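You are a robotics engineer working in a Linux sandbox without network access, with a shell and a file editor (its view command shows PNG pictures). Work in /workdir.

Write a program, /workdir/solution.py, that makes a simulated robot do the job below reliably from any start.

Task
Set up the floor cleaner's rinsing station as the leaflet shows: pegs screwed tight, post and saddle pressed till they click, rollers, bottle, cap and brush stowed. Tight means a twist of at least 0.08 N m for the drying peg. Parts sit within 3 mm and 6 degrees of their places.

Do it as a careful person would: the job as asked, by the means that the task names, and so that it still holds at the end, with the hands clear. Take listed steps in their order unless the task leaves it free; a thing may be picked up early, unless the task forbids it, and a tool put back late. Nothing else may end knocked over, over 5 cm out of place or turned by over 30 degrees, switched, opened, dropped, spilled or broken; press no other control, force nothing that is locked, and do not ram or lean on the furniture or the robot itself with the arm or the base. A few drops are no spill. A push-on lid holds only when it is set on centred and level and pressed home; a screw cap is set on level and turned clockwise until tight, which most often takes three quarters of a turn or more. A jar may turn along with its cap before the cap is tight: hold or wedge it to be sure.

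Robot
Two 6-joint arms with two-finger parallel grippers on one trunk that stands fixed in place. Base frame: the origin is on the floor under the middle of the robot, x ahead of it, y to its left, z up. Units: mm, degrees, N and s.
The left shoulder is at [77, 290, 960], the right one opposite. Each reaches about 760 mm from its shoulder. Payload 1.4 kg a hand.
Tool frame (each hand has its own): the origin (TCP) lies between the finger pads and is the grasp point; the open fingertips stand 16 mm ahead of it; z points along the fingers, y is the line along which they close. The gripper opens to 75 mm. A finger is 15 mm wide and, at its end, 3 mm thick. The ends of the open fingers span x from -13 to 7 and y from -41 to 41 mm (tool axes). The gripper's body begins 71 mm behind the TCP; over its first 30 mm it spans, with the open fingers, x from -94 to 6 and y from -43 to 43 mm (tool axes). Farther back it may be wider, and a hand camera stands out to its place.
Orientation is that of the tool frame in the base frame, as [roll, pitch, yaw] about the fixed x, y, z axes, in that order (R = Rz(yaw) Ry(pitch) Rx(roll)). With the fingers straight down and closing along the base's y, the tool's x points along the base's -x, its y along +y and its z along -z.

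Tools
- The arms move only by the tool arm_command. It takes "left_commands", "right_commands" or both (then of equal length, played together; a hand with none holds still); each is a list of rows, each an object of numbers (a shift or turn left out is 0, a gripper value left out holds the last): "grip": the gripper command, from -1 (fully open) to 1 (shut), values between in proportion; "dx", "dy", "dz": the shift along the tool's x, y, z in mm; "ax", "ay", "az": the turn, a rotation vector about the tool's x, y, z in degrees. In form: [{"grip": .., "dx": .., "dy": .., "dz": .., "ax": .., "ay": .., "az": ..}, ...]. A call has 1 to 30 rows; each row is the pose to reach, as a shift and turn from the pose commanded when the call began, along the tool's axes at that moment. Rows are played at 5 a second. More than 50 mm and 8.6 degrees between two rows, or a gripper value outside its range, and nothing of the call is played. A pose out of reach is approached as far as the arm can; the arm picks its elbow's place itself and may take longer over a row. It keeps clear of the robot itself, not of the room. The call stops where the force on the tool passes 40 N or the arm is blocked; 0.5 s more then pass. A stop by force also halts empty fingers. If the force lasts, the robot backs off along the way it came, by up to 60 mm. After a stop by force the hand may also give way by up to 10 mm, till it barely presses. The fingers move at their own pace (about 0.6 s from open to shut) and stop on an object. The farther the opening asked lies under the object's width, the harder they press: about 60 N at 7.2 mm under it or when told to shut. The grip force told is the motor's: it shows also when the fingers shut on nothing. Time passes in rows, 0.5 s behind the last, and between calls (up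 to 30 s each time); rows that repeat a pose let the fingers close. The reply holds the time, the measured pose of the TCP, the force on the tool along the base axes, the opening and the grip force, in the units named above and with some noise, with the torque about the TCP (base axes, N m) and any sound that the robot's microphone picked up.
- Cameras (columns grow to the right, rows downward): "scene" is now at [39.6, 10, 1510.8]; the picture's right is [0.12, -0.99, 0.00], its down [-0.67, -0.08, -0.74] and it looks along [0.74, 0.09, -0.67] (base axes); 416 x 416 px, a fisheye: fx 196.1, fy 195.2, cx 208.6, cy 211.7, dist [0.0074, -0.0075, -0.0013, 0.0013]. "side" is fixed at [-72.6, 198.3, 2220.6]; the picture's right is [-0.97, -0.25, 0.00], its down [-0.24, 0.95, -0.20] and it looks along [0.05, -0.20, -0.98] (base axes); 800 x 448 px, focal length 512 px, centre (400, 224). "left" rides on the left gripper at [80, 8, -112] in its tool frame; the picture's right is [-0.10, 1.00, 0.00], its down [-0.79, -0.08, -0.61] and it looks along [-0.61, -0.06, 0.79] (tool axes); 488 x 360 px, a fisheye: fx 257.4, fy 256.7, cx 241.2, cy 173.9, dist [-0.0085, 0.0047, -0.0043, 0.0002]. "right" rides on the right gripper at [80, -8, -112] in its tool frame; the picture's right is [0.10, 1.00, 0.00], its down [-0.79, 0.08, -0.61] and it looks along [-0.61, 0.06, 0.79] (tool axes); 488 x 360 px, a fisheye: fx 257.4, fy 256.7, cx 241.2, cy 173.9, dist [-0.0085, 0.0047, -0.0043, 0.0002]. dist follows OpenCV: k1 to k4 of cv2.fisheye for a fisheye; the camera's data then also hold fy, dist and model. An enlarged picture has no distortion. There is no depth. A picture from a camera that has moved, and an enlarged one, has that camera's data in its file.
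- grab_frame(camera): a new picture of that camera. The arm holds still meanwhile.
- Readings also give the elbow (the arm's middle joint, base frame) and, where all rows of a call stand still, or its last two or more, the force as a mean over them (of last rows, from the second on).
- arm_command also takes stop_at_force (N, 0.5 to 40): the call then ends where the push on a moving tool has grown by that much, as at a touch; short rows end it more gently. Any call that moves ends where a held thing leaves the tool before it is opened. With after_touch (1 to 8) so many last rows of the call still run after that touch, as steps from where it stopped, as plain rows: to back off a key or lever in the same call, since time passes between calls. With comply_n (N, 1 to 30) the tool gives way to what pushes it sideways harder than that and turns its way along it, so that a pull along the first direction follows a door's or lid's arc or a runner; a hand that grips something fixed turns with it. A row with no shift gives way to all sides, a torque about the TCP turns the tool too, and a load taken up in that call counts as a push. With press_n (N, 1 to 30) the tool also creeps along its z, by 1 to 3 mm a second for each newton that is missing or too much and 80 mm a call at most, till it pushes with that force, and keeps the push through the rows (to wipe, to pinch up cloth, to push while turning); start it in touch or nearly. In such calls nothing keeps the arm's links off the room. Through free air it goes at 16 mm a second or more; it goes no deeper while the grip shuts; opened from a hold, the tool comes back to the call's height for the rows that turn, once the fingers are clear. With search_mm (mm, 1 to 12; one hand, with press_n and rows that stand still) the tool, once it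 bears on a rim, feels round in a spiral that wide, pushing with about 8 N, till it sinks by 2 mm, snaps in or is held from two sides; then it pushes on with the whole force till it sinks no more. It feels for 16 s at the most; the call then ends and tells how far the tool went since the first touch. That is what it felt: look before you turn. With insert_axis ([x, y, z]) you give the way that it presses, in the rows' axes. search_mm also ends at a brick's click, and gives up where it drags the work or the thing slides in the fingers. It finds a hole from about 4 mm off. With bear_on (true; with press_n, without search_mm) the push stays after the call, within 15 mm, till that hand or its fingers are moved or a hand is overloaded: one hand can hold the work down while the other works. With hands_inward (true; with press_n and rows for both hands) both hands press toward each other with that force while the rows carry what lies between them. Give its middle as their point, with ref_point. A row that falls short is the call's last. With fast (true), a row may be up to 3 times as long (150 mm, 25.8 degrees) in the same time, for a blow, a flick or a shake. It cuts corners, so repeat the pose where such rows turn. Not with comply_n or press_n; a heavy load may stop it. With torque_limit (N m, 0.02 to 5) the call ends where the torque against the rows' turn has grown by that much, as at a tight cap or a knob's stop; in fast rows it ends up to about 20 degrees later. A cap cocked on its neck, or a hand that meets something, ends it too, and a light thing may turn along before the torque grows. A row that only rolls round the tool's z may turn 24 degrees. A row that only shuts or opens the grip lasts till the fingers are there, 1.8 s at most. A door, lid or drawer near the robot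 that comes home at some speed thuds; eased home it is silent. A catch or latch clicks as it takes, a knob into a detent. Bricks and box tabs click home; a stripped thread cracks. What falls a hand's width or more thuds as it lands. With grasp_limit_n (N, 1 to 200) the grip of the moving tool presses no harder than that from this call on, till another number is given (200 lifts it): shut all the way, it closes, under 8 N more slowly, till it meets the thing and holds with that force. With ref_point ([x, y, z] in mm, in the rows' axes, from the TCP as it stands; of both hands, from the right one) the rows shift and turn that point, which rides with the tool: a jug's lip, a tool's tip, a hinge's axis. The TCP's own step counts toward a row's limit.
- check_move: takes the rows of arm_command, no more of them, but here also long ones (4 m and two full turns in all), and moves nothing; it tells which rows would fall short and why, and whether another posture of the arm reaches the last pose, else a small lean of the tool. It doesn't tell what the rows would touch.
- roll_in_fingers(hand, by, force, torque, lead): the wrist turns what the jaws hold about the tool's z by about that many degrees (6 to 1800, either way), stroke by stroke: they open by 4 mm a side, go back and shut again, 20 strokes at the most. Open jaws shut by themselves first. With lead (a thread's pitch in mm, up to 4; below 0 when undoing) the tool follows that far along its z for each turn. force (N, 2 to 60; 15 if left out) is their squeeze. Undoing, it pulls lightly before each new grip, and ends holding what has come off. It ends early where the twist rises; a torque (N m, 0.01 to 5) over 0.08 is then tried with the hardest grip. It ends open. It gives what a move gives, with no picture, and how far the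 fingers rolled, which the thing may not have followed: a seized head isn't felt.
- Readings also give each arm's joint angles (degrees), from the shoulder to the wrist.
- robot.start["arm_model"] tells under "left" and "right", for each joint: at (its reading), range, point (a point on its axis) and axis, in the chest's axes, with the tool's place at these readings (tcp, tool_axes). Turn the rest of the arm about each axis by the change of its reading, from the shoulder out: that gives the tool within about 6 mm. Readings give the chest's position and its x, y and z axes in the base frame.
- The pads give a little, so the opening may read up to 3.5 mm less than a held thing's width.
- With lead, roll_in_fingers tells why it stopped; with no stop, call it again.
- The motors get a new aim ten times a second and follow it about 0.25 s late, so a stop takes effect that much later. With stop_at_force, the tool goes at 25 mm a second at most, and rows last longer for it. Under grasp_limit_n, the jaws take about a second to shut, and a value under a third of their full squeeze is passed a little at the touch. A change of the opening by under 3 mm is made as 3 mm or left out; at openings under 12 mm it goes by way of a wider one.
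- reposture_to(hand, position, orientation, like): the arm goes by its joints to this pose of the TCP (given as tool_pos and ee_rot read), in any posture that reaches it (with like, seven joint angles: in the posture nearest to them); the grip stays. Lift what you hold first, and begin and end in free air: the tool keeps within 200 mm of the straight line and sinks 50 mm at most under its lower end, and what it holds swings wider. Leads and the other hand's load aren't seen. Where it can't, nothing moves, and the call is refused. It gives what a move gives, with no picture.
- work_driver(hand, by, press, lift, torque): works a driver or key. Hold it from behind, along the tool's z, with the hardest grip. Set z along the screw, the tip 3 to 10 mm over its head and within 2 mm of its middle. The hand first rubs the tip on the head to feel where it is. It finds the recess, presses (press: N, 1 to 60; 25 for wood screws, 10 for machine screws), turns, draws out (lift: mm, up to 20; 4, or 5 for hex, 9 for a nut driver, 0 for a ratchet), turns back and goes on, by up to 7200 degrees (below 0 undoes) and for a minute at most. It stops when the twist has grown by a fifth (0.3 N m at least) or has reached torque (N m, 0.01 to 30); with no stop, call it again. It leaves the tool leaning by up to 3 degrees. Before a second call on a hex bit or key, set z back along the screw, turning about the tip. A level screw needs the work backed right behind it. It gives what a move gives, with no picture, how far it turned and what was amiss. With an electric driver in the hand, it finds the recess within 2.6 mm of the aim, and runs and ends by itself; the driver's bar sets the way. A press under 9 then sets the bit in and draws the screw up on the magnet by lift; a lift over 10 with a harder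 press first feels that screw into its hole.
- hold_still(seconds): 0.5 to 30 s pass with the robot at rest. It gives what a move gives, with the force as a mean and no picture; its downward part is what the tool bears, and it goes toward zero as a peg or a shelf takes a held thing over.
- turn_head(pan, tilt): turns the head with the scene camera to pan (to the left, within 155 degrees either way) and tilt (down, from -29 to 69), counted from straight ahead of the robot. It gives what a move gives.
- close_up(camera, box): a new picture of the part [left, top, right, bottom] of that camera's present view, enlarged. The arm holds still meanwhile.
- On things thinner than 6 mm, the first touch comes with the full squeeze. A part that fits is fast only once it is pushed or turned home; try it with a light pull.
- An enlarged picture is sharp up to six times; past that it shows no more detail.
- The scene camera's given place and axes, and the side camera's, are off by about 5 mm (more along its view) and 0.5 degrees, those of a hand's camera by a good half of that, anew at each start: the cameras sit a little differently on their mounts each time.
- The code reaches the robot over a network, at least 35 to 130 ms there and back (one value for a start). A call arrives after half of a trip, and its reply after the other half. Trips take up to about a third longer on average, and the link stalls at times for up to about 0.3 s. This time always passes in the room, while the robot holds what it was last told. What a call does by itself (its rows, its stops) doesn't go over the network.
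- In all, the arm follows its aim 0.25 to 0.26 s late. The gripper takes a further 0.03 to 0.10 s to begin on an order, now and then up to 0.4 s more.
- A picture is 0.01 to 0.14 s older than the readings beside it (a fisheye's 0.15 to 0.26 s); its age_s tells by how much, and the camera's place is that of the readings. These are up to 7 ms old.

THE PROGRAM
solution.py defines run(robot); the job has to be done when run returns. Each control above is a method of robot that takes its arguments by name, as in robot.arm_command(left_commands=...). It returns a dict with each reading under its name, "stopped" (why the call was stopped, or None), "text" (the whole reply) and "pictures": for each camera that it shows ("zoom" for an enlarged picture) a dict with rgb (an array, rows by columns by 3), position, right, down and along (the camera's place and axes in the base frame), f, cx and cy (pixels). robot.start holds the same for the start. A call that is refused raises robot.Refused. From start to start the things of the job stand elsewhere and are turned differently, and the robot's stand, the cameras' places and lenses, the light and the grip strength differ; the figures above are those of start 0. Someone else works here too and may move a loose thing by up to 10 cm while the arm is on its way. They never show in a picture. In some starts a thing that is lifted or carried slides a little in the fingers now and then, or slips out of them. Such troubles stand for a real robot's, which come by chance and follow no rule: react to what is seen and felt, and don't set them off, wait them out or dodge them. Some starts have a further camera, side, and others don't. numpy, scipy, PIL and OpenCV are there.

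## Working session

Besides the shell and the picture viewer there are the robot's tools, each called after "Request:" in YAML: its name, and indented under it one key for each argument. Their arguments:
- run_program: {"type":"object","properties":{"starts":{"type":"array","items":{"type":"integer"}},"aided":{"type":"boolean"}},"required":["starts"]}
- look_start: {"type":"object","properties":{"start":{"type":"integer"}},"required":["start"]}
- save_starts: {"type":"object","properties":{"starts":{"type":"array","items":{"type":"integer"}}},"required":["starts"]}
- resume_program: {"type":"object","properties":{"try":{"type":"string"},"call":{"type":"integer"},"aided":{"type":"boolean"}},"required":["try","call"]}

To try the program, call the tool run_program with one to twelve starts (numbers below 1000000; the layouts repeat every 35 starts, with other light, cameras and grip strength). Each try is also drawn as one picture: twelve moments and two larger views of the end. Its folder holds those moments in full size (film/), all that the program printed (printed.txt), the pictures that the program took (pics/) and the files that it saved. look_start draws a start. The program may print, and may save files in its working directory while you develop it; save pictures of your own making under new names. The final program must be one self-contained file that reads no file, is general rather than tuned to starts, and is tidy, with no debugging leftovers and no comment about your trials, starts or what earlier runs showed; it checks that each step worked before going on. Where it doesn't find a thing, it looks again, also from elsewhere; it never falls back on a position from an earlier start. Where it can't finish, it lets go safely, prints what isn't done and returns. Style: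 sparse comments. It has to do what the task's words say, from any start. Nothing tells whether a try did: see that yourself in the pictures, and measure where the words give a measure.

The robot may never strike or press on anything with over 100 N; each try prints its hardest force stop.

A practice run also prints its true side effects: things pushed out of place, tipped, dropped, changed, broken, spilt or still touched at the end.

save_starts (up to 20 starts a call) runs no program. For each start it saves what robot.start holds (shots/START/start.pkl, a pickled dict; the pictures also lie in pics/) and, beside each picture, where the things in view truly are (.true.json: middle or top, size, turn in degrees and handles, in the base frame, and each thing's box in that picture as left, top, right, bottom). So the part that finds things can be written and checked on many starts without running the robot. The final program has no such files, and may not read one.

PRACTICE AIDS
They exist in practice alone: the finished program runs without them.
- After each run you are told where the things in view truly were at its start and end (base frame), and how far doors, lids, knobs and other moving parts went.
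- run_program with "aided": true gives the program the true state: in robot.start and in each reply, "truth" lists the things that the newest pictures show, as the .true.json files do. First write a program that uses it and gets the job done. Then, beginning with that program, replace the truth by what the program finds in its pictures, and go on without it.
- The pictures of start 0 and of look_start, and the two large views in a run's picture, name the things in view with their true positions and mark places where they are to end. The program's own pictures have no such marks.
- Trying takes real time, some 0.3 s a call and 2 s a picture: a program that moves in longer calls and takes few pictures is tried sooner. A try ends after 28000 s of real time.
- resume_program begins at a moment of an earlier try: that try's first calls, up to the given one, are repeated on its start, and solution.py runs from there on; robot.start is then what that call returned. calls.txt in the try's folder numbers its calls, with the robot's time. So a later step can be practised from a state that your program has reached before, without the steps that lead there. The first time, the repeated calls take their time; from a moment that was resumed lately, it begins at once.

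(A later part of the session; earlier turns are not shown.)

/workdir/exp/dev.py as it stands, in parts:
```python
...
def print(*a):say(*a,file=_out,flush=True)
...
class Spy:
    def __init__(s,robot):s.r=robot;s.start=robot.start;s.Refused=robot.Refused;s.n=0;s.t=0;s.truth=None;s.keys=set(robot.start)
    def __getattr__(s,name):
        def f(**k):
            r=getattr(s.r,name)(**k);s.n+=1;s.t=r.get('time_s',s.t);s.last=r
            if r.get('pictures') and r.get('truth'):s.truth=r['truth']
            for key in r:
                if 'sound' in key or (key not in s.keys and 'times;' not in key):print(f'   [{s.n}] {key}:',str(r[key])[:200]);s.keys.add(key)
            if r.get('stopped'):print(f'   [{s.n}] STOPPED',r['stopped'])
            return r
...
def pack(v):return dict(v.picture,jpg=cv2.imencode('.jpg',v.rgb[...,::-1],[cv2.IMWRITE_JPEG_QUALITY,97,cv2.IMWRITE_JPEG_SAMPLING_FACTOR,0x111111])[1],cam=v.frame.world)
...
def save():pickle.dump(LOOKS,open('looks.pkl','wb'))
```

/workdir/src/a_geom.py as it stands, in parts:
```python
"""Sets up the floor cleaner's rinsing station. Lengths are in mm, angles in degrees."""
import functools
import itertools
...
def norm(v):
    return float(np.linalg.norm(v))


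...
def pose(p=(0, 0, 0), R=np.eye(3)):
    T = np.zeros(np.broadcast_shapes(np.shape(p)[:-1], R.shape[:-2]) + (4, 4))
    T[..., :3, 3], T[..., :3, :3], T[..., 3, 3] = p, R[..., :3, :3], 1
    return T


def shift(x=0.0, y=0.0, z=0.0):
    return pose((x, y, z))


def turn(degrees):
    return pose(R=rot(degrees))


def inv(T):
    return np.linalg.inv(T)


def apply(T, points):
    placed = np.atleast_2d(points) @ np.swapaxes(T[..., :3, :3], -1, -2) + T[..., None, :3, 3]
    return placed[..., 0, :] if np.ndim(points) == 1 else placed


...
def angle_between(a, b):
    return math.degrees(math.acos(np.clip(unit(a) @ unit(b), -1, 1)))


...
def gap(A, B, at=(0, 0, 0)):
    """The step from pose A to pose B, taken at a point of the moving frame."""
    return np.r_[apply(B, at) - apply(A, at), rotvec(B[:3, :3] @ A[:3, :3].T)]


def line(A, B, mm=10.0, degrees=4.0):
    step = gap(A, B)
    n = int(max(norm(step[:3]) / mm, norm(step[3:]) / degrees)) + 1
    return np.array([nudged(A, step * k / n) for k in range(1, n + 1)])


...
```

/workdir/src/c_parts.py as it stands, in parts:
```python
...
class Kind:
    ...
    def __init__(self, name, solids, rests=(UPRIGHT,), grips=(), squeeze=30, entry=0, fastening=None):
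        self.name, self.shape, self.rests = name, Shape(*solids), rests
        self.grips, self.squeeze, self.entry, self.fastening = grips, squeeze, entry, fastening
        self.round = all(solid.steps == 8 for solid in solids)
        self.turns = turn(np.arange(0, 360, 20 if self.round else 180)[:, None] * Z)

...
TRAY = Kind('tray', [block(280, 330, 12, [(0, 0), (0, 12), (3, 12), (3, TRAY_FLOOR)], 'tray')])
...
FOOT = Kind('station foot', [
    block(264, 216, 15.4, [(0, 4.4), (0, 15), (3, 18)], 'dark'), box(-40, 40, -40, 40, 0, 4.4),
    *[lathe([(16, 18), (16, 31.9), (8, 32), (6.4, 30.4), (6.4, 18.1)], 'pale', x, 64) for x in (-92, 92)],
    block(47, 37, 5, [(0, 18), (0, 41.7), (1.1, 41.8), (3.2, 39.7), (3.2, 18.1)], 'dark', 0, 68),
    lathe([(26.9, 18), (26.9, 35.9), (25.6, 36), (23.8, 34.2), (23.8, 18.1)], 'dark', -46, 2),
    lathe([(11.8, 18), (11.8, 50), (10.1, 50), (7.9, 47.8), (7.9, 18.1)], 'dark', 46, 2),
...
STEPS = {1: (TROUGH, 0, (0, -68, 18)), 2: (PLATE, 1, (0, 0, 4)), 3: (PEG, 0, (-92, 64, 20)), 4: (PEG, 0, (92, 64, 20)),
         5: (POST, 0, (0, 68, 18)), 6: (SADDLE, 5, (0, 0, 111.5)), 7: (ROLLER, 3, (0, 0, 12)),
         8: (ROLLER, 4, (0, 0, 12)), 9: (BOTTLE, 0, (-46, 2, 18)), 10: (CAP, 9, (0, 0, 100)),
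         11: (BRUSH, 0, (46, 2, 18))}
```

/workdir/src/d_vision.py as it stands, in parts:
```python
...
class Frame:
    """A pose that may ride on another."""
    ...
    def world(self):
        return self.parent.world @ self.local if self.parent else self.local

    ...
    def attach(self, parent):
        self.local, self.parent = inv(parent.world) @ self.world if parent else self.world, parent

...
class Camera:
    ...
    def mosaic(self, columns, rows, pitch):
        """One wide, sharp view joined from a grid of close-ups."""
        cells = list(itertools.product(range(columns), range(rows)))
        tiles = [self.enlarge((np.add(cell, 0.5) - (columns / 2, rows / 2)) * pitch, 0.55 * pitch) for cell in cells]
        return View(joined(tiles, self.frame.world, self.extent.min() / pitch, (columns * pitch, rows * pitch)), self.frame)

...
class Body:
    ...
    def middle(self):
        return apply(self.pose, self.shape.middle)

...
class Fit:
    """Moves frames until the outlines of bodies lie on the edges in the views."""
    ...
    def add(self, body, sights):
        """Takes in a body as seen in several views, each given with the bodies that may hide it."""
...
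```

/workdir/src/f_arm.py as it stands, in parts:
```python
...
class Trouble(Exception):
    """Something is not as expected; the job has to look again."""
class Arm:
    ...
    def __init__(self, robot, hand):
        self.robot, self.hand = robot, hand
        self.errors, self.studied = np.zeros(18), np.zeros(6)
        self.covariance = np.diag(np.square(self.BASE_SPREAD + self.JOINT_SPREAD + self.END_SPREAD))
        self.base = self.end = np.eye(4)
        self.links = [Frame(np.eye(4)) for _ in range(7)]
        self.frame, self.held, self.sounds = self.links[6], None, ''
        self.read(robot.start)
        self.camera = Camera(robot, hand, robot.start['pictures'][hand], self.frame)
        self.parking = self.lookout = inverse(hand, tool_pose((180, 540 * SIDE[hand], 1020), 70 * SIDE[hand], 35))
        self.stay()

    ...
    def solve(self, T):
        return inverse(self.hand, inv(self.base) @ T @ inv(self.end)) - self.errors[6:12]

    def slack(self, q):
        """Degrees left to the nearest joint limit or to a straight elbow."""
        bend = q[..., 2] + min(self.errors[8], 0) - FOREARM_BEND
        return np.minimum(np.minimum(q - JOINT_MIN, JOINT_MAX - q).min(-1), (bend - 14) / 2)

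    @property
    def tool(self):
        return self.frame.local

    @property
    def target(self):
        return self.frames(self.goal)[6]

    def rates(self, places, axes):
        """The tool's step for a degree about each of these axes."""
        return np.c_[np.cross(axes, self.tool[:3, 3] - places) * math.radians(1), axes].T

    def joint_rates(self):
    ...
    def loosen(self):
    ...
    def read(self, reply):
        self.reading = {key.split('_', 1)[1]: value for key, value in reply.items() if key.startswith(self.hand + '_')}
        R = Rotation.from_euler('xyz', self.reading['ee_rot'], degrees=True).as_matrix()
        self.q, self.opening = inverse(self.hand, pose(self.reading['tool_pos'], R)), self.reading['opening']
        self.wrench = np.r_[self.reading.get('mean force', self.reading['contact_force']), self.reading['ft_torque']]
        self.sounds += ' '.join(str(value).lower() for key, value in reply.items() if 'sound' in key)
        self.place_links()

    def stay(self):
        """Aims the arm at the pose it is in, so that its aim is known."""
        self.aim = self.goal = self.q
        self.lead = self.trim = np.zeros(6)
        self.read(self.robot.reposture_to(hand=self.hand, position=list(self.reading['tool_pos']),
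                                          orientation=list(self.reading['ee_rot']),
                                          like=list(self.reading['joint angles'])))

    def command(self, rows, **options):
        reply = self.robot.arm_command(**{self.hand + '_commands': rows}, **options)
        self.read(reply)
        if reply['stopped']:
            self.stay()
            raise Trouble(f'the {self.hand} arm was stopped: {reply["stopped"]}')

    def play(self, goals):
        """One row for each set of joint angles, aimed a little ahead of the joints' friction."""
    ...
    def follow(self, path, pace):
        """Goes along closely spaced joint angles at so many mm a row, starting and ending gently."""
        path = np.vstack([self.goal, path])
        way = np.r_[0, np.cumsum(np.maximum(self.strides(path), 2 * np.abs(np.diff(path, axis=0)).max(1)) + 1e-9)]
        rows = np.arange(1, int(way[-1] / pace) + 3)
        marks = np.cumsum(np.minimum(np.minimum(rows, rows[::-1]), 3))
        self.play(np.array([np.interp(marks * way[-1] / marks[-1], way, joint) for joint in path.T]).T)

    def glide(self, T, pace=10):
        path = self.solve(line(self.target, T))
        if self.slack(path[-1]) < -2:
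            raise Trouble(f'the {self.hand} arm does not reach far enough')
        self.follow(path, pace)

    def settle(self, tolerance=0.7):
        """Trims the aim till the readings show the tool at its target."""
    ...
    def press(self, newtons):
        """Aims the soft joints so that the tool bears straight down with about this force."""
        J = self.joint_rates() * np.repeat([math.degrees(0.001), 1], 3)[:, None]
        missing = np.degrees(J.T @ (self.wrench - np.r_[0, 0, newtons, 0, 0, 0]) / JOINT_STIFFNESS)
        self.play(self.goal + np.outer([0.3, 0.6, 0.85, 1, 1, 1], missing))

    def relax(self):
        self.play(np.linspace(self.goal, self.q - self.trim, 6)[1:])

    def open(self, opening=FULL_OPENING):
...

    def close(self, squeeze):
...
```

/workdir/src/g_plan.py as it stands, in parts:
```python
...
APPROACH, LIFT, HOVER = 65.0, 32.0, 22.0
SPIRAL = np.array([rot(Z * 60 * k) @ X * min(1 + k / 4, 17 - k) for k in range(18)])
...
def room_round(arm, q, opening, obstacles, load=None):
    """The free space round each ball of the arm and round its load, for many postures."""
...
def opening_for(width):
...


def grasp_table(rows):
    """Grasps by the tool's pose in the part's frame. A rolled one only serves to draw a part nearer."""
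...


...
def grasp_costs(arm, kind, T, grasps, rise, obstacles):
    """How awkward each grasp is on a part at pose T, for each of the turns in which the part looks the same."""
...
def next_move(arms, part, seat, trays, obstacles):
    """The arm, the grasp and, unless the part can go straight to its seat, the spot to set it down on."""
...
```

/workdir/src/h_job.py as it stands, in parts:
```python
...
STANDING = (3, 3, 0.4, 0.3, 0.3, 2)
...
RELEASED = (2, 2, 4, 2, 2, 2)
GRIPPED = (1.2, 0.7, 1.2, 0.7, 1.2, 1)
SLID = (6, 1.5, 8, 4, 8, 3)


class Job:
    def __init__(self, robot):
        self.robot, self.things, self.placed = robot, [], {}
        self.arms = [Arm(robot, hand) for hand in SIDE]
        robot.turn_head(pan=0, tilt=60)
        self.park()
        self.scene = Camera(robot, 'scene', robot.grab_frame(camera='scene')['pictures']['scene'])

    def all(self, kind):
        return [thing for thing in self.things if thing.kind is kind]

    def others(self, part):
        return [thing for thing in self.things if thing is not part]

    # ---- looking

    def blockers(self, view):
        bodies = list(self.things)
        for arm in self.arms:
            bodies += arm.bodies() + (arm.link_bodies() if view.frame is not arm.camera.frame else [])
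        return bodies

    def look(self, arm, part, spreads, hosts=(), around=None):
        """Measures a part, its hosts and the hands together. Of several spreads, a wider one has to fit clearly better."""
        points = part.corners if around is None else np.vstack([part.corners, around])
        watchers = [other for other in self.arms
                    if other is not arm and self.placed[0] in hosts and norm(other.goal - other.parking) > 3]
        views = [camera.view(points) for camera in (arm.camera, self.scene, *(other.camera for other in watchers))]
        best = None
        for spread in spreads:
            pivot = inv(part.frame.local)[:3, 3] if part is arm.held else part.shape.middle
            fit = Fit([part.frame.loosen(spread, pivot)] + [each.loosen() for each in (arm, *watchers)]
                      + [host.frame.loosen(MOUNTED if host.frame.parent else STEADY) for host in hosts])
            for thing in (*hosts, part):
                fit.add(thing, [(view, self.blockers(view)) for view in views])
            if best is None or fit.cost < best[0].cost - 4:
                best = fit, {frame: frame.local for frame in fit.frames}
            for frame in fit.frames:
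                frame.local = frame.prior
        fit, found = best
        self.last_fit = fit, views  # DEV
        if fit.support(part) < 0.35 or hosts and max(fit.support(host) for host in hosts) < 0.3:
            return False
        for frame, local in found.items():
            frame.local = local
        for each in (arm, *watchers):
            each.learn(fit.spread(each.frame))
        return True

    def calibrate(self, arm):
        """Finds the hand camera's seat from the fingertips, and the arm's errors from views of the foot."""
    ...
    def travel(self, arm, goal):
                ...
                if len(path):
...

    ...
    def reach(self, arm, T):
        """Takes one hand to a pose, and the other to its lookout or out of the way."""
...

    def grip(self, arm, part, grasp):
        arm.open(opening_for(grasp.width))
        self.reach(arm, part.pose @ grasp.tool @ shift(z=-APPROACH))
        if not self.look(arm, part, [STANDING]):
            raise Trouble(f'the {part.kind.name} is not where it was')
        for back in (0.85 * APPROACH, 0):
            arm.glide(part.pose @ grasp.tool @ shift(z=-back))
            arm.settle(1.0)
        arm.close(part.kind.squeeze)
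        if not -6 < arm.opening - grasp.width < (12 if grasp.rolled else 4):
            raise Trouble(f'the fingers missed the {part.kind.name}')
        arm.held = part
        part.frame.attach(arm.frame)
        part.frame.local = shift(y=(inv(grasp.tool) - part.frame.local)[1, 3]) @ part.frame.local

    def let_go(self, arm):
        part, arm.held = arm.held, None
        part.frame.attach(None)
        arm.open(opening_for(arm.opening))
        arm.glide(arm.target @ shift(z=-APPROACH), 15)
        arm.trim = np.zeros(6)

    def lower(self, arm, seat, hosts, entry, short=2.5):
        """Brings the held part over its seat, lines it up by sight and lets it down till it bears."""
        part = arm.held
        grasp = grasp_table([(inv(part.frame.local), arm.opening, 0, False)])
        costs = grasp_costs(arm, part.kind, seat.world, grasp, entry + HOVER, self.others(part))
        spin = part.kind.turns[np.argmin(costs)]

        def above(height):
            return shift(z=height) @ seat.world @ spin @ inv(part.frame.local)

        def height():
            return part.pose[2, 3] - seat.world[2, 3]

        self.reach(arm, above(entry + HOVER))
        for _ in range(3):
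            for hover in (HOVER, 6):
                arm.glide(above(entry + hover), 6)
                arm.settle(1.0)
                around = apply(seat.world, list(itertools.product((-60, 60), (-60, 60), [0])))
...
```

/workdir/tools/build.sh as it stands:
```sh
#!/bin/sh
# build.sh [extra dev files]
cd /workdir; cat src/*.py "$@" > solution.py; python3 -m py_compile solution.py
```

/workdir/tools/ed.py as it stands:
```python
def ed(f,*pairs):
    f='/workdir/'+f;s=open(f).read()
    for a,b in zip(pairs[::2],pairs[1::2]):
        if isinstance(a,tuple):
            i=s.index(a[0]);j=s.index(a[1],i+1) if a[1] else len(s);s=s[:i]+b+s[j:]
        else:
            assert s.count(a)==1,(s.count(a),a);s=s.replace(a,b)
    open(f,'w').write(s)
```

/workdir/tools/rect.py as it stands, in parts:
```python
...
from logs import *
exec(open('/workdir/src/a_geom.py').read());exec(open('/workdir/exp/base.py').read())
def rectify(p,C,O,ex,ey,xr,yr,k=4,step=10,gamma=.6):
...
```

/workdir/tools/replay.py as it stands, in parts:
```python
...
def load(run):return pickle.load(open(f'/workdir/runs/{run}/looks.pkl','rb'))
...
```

View /workdir/v/a.png

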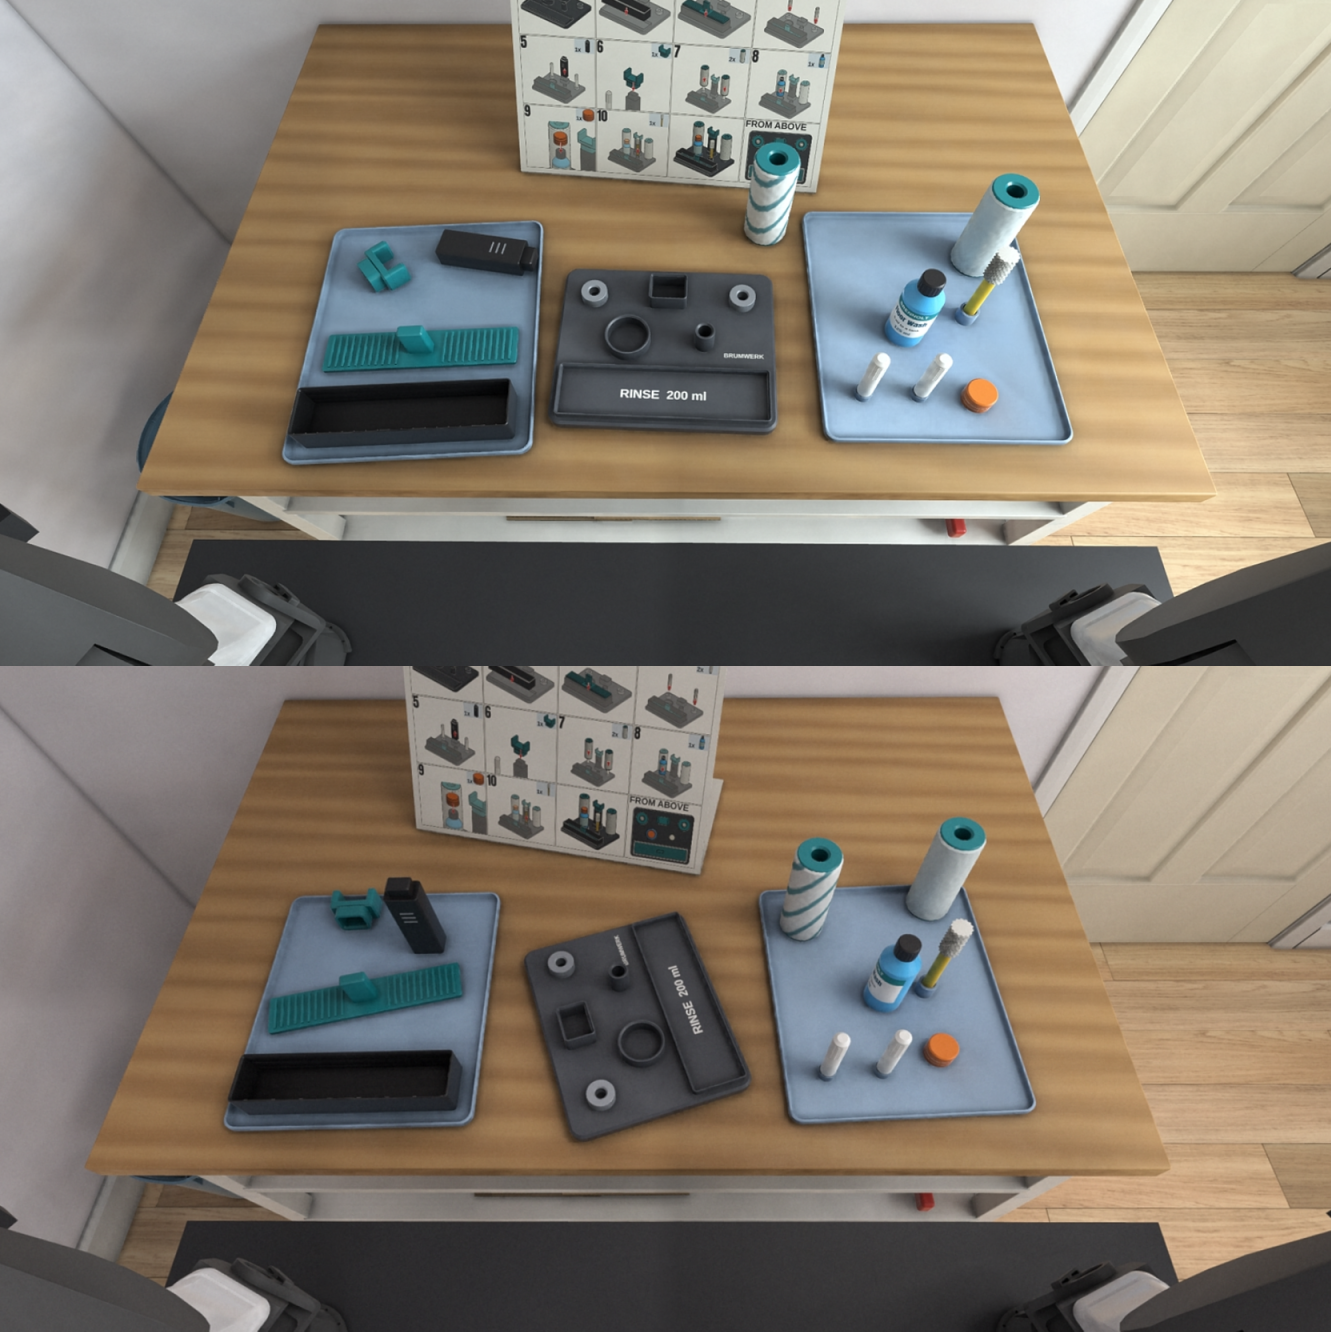

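```bash
cd /workdir; PYTHONPATH=tools python3 - <<'E'
from ed import ed
ed('src/f_arm.py',
"""        self.sounds += ' '.join(str(value).lower() for key, value in reply.items() if 'sound' in key)
""","""        self.sounds += str(reply.get('heard', ''))
""",
"""    def rates(self, places""","""    @property
    def clicked(self):
        return 'snap' in self.sounds or 'click' in self.sounds

    def rates(self, places""",
"""        if reply['stopped']:
            self.stay()
            raise""","""        if reply['stopped'] or 'press_n' in options:
            self.stay()
        if reply['stopped']:
            raise""",
"""    def relax(self):""","""    def push(self, newtons):
        self.command([{}] * 25, press_n=newtons, insert_axis=[float(c) for c in -self.tool[2, :3]])

    def relax(self):""")
ed('src/h_job.py',
"SLID = (6, 1.5, 8, 4, 8, 3)\n","SLID = (6, 1.5, 8, 4, 8, 3)\nSWUNG = (10, 1.5, 14, 5, 25, 4)\nATTEMPTS = 6\n",
"""        self.robot, self.things, self.placed = robot, [], {}
""","""        self.robot, self.things, self.placed, self.origin = robot, [], {}, None
""",
"""    # ---- looking
""","""    def undone(self):
        return [step for step in STEPS if step not in self.placed]

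    # ---- looking
""",
("    def grip(self, arm, part, grasp):",None),
'''    def grip(self, arm, part, grasp):
        arm.open(opening_for(grasp.width))
        self.reach(arm, part.pose @ grasp.tool @ shift(z=-APPROACH))
        if not self.look(arm, part, [STANDING]):
            raise Trouble(f'the {part.kind.name} is not where it was')
        for back in (0.85 * APPROACH, 0):
            arm.glide(part.pose @ grasp.tool @ shift(z=-back))
            arm.settle(1.0)
        arm.close(part.kind.squeeze)
        if not -6 < arm.opening - grasp.width < (12 if grasp.rolled else 4):
            raise Trouble(f'the fingers missed the {part.kind.name}')
        arm.held, arm.sounds, self.origin = part, '', part.pose
        part.frame.attach(arm.frame)
        part.frame.local = shift(y=(inv(grasp.tool) - part.frame.local)[1, 3]) @ part.frame.local

    def let_go(self, arm):
        if arm.held:
            arm.held.frame.attach(None)
            arm.held = None
        arm.open(opening_for(arm.opening))
        path = arm.solve(line(arm.target, arm.target @ shift(z=-APPROACH)))
        arm.follow(path[:np.cumprod(arm.slack(path) > -2).sum()], 15)
        arm.trim = np.zeros(6)

    def hover(self, arm, seat, height):
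        """Carries the held part over a seat. Gives the tool's pose as a function of the part's height above it."""
        part = arm.held
        grasp = grasp_table([(inv(part.frame.local), arm.opening, 0, False)])
        costs = grasp_costs(arm, part.kind, seat.world, grasp, height, self.others(part))[:, 0]
        q = arm.solve(seat.world @ part.kind.turns @ inv(part.frame.local))
        margin = np.minimum(arm.slack(q), room_round(arm, q, arm.opening + 6, self.others(part)).min(1))
        if margin.max() < -1:
            raise Trouble(f'the {part.kind.name} lies awkwardly in the fingers')
        spin = part.kind.turns[np.argmin(np.minimum(costs, 100 - margin))]

        def above(level):
            return shift(z=level) @ seat.world @ spin @ inv(part.frame.local)

        self.reach(arm, above(height))
        return above

    def set_down(self, arm, spot):
        part, tray = arm.held, min(self.all(TRAY), key=lambda t: norm(t.middle - spot[:3, 3]))
        above = self.hover(arm, Frame(spot), LIFT)
        for level in (LIFT, 22):
            arm.glide(above(level), 6)
            arm.settle(1.0)
            self.look(arm, part, [GRIPPED, SLID, SWUNG], [tray], apply(spot, part.shape.middle))
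        arm.glide(above(-2), 4)
        self.let_go(arm)
        part.frame.local = spot
        if not self.look(arm, part, [STANDING]):
            raise Trouble(f'the {part.kind.name} did not stay where it was put')

    def insert(self, arm, seat, hosts):
        """Lines the held part up by sight and lets it down, circling a little where it catches."""
        part, entry = arm.held, arm.held.kind.entry
        above = self.hover(arm, seat, entry + HOVER)

        def caught(level):
            return part.pose[2, 3] - seat.world[2, 3] > max(level + 3, part.kind.proud)

        for _ in range(3):
            for level in (entry + HOVER, entry + 6):
                arm.glide(above(level), 6)
                arm.settle(1.0)
                if not self.look(arm, part, [GRIPPED, SLID, SWUNG], hosts, seat.world[:3, 3]):
                    raise Trouble(f'cannot line up the {part.kind.name}')
            arm.glide(above(entry + 2), 3)
            arm.settle(0.6)
            for level in (entry - 10, -3):
                arm.glide(above(level), 4)
                print('   level', level, 'height %.1f' % (part.pose - seat.world)[2, 3], gap(arm.target, arm.tool)[:2], arm.wrench[:3])  # DEV
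                if caught(level):
                    arm.play(arm.solve(pose(SPIRAL) @ above(level)))
                    print('   wiggled, height %.1f' % (part.pose - seat.world)[2, 3])  # DEV
                if caught(level):
                    break
            else:
                return
        arm.glide(above(entry + HOVER), 6)
        raise Trouble(f'the {part.kind.name} does not go in')

    def press_home(self, arm):
        try:
            for newtons in (6, 11, 16, 20, 23, 26, 29, 32):
                if not arm.clicked:
                    arm.press(newtons)
                    print('   press', newtons, arm.wrench[:3], gap(arm.tool, arm.target).round(), arm.sounds)  # DEV
            arm.relax()
        except Trouble:
            if not arm.clicked:
                arm.push(30)
                print('   push', arm.wrench[:3], arm.sounds)  # DEV
        return arm.clicked

    def screw_home(self, arm, seat):
        """Turns the part clockwise stroke by stroke, till the fingers have twice felt it hold against them."""
        part, width, start, axis = arm.held, arm.opening, arm.tool, seat.world[:3, 3]

        def orbit(angles, drop=0.0):
            return arm.solve(pose(axis - Z * drop) @ turn(np.outer(angles, Z)) @ pose(-axis) @ start)

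        def limit(angles):
            q = orbit(angles)
            free = (arm.slack(q) > 2) & (room_round(arm, q, width + 14, self.others(part)).min(1) > 3)
            return angles[max(np.cumprod(free).sum() - 1, 0)]

        first, last = limit(np.arange(0, 61, 5)), limit(np.arange(0, -61, -5))
        angle, turned, resisted = 0, 0, 0
        while first > last and turned < 1800:
            arm.follow(orbit(np.linspace(angle, last, 20), 4), 28)
            turned += angle - last
            twist = (arm.wrench[3:] + np.cross(arm.tool[:3, 3] - axis, arm.wrench[:3]) / 1000)[2]
            resisted = resisted + 1 if twist > 0.11 else 0
            print('   stroke', turned, 'twist %.2f %.2f' % (twist, arm.wrench[5]), gap(arm.target, arm.tool).round(1), arm.wrench[:3], arm.opening, arm.sounds)  # DEV
            if resisted >= 2 and turned > 1100:
                break
            arm.open(width + 14)
            angle = first
            arm.follow(orbit(np.linspace(last, first, 20)), 38)
            arm.settle(1.0)
            arm.close(15)
            if abs(arm.opening - width) > 3:
                raise Trouble(f'lost hold of the {part.kind.name}')
        part.frame.local = inv(arm.tool) @ seat.world
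        return resisted >= 2

    # ---- the steps

    def fetch(self, part, seat):
        """Takes a part up in a grasp that serves its seat, setting it down on the way to change grasp if need be."""
        for _ in range(5):
            arm, grasp, spot = next_move(self.arms, part, seat.world, self.all(TRAY), self.others(part))
            self.grip(arm, part, grasp)
            if spot is None:
                return arm
            arm.glide(shift(z=LIFT) @ arm.target, 6)
            self.set_down(arm, spot)
        raise Trouble(f'no good grasp on the {part.kind.name}')

    def mount(self, step):
        kind, host, place = STEPS[step]
        foot = self.placed[0]
        seat, hosts = Frame(pose(place), self.placed[host].frame), [foot] + ([self.placed[host]] if host else [])
        loose = [thing for thing in self.all(kind) if thing not in self.placed.values()]
        if not loose:
            raise Trouble(f'cannot find the {kind.name}')
        arm = next((arm for arm in self.arms if arm.held), None)
        part = arm.held if arm else min(loose, key=lambda t: (not sits(t, seat, kind.proud), t.middle[0]))
        if not arm:
            arm = self.fetch(part, seat)
            if not sits(part, seat, kind.proud):
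                arm.glide(shift(z=LIFT) @ arm.target, 6)
        if not sits(part, seat, kind.proud):
            self.insert(arm, seat, hosts)
        fast = self.press_home(arm) if kind.fastening == 'click' else not kind.fastening or self.screw_home(arm, seat)
        self.let_go(arm)
        seen = self.look(arm, part, [RELEASED], hosts, seat.world[:3, 3])
        print('   SEATED', kind.name, fast, (inv(seat.world) @ part.pose)[:3, 3], part.pose[:2, 2] * 57.3)  # DEV
        if not (fast and seen and sits(part, seat, 1.5 if kind.fastening else 2.5)):
            raise Trouble(f'the {kind.name} is not home yet')
        part.frame.attach(foot.frame)
        self.placed[step] = part

    def withdraw(self, put_back):
        """Takes the hands out of the work. One that still holds its part waits over where it took it."""
        for arm in sorted(self.arms, key=lambda arm: not arm.held):
            if arm.held:
                arm.relax()
                arm.close(arm.held.kind.squeeze)
                if arm.opening > 3 and put_back:
                    self.set_down(arm, self.origin)
                elif arm.opening > 3:
                    self.hover(arm, Frame(self.origin), LIFT)
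                    continue
            if arm.held or arm.opening < 3 or room_round(arm, arm.q[None], arm.opening, self.things).min() < 12:
                self.let_go(arm)
            self.travel(arm, arm.parking)

    def work(self):
        failures = collections.Counter()
        while max(failures.values(), default=0) < ATTEMPTS:
            try:
                self.withdraw(put_back=failures[len(self.placed)] % 2 == 0)
                self.survey()
                if not self.undone():
                    return
                for arm in self.arms:
                    if arm.lookout is None:
                        self.calibrate(arm)
                for step in self.undone():
                    print('STEP', step, STEPS[step][0].name, self.robot.n)  # DEV
                    self.mount(step)
            except (Trouble, self.robot.Refused) as trouble:
                print('Looking again:', trouble)
            failures[len(self.placed)] += 1
        self.withdraw(put_back=True)


def sits(part, seat, proud):
    """Whether a part is in its seat, standing no more than so much proud of it."""
    x, y, z = apply(inv(seat.world), part.pose[:3, 3])
    askew = 0 if part.kind.round else min(angle_between(part.pose[:3, 0], s * seat.world[:3, 0]) for s in (1, -1))
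    return math.hypot(x, y) < 3 and -3 < z < proud and max(askew, angle_between(part.pose[:3, 2], Z)) < 5
''',
("    def look(self, arm, part, spreads","        watchers ="),
'''    def look(self, arm, part, spreads, hosts=(), around=None):
        """Measures a part, its hosts and the hands together. Of several spreads, a wider one has to fit clearly better."""
        points = part.corners if around is None else np.vstack([part.corners, around + SURROUNDINGS])
''',
"ATTEMPTS = 6\n","ATTEMPTS = 6\nSURROUNDINGS = np.array(list(itertools.product((-60, 60), (-60, 60), [0])))\n")
ed('src/f_arm.py',"self.parking = self.lookout = inverse","self.lookout, self.parking = None, inverse")
ed('src/a_geom.py',"import functools","import collections\nimport functools")
ed('src/c_parts.py',"        self.round = all","        self.proud = {None: 2.5, 'click': 5, 'screw': 8}[fastening]\n        self.round = all")
ed('exp/dev.py',"if 'sound' in key or","if 'heard' in key or",
"s.keys=set(robot.start)","s.keys=set(robot.start)|{'taken','left_mean force','right_mean force','stops so far'}",
"and 'times;' not in key","and 'times;' not in key and 'allow' not in key and 'stopped' not in key")
E
cat > exp/t1.py <<'E'

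SURVEYS=[]
def survey(job):
    robot=job.robot;T={};enl=job.scene.enlarge
    def e(*a):
        p=enl(*a);T.update({(t['name'],tuple(t['centre'])):t for t in robot.truth});return p
    job.scene.enlarge=e;v=job.scene.mosaic(4,2,.48);job.scene.enlarge=enl
    new=[t for t in map(true_thing,T.values()) if t and t.middle[2]>700]
    SURVEYS.append(dict(pack(v),truth=list(T.values()),call=robot.n))
    if not job.things:
        job.things=new;foot=job.placed[0]=job.all(FOOT)[0]
        fit=Fit([job.scene.frame.loosen((4,4,6,.4,.4,.4))])
        for t in [foot]+job.all(TRAY):fit.add(t,[(v,job.things)])
        return
    for t in sorted(job.things,key=lambda t:min([norm(x.middle-t.middle) for x in new if x.kind is t.kind]+[999])):
        c=[x for x in new if x.kind is t.kind]
        if not c:
            if not t.frame.parent:job.things.remove(t);print('  survey: lost',t.kind.name)
            continue
        x=min(c,key=lambda x:norm(x.middle-t.middle));new.remove(x)
        if norm(x.middle-t.middle)>4:
            print('  survey:',t.kind.name,t.middle,'->',x.middle,x.pose[:3,2])
            if not t.frame.parent:t.frame.local=x.pose
Job.survey=survey
def run(robot):
    robot=Spy(robot);job=Job(robot)
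    try:job.work()
    except Trouble as e:print('TROUBLE',e)
    finally:save();pickle.dump(SURVEYS,open('surveys.pkl','wb'));print('UNDONE',job.undone())
E
tools/build.sh exp/dev.py exp/t1.py; python3 - <<'E'
import json,glob
for s in range(20):
    for t in json.load(open(f'/workdir/shots/{s}/pics/000_scene.true.json'))['things']:
        if t['name']=='leaflet':print(s,t['centre'],t['size'],t['yaw'],t['tilt'],end=' | ')
E
```

```text
1 [739.0, 80.0, 873.0] [420.0, 193.0, 265.0] -104.0 0 | 10 [748.0, 12.0, 873.0] [420.0, 193.0, 265.0] -79.0 0 | 12 [689.0, -67.0, 873.0] [420.0, 193.0, 265.0] -93.0 0 | 14 [754.0, -151.0, 873.0] [420.0, 193.0, 265.0] -91.0 0 | 19 [677.0, 96.0, 873.0] [420.0, 193.0, 265.0] -87.0 0 | 
```

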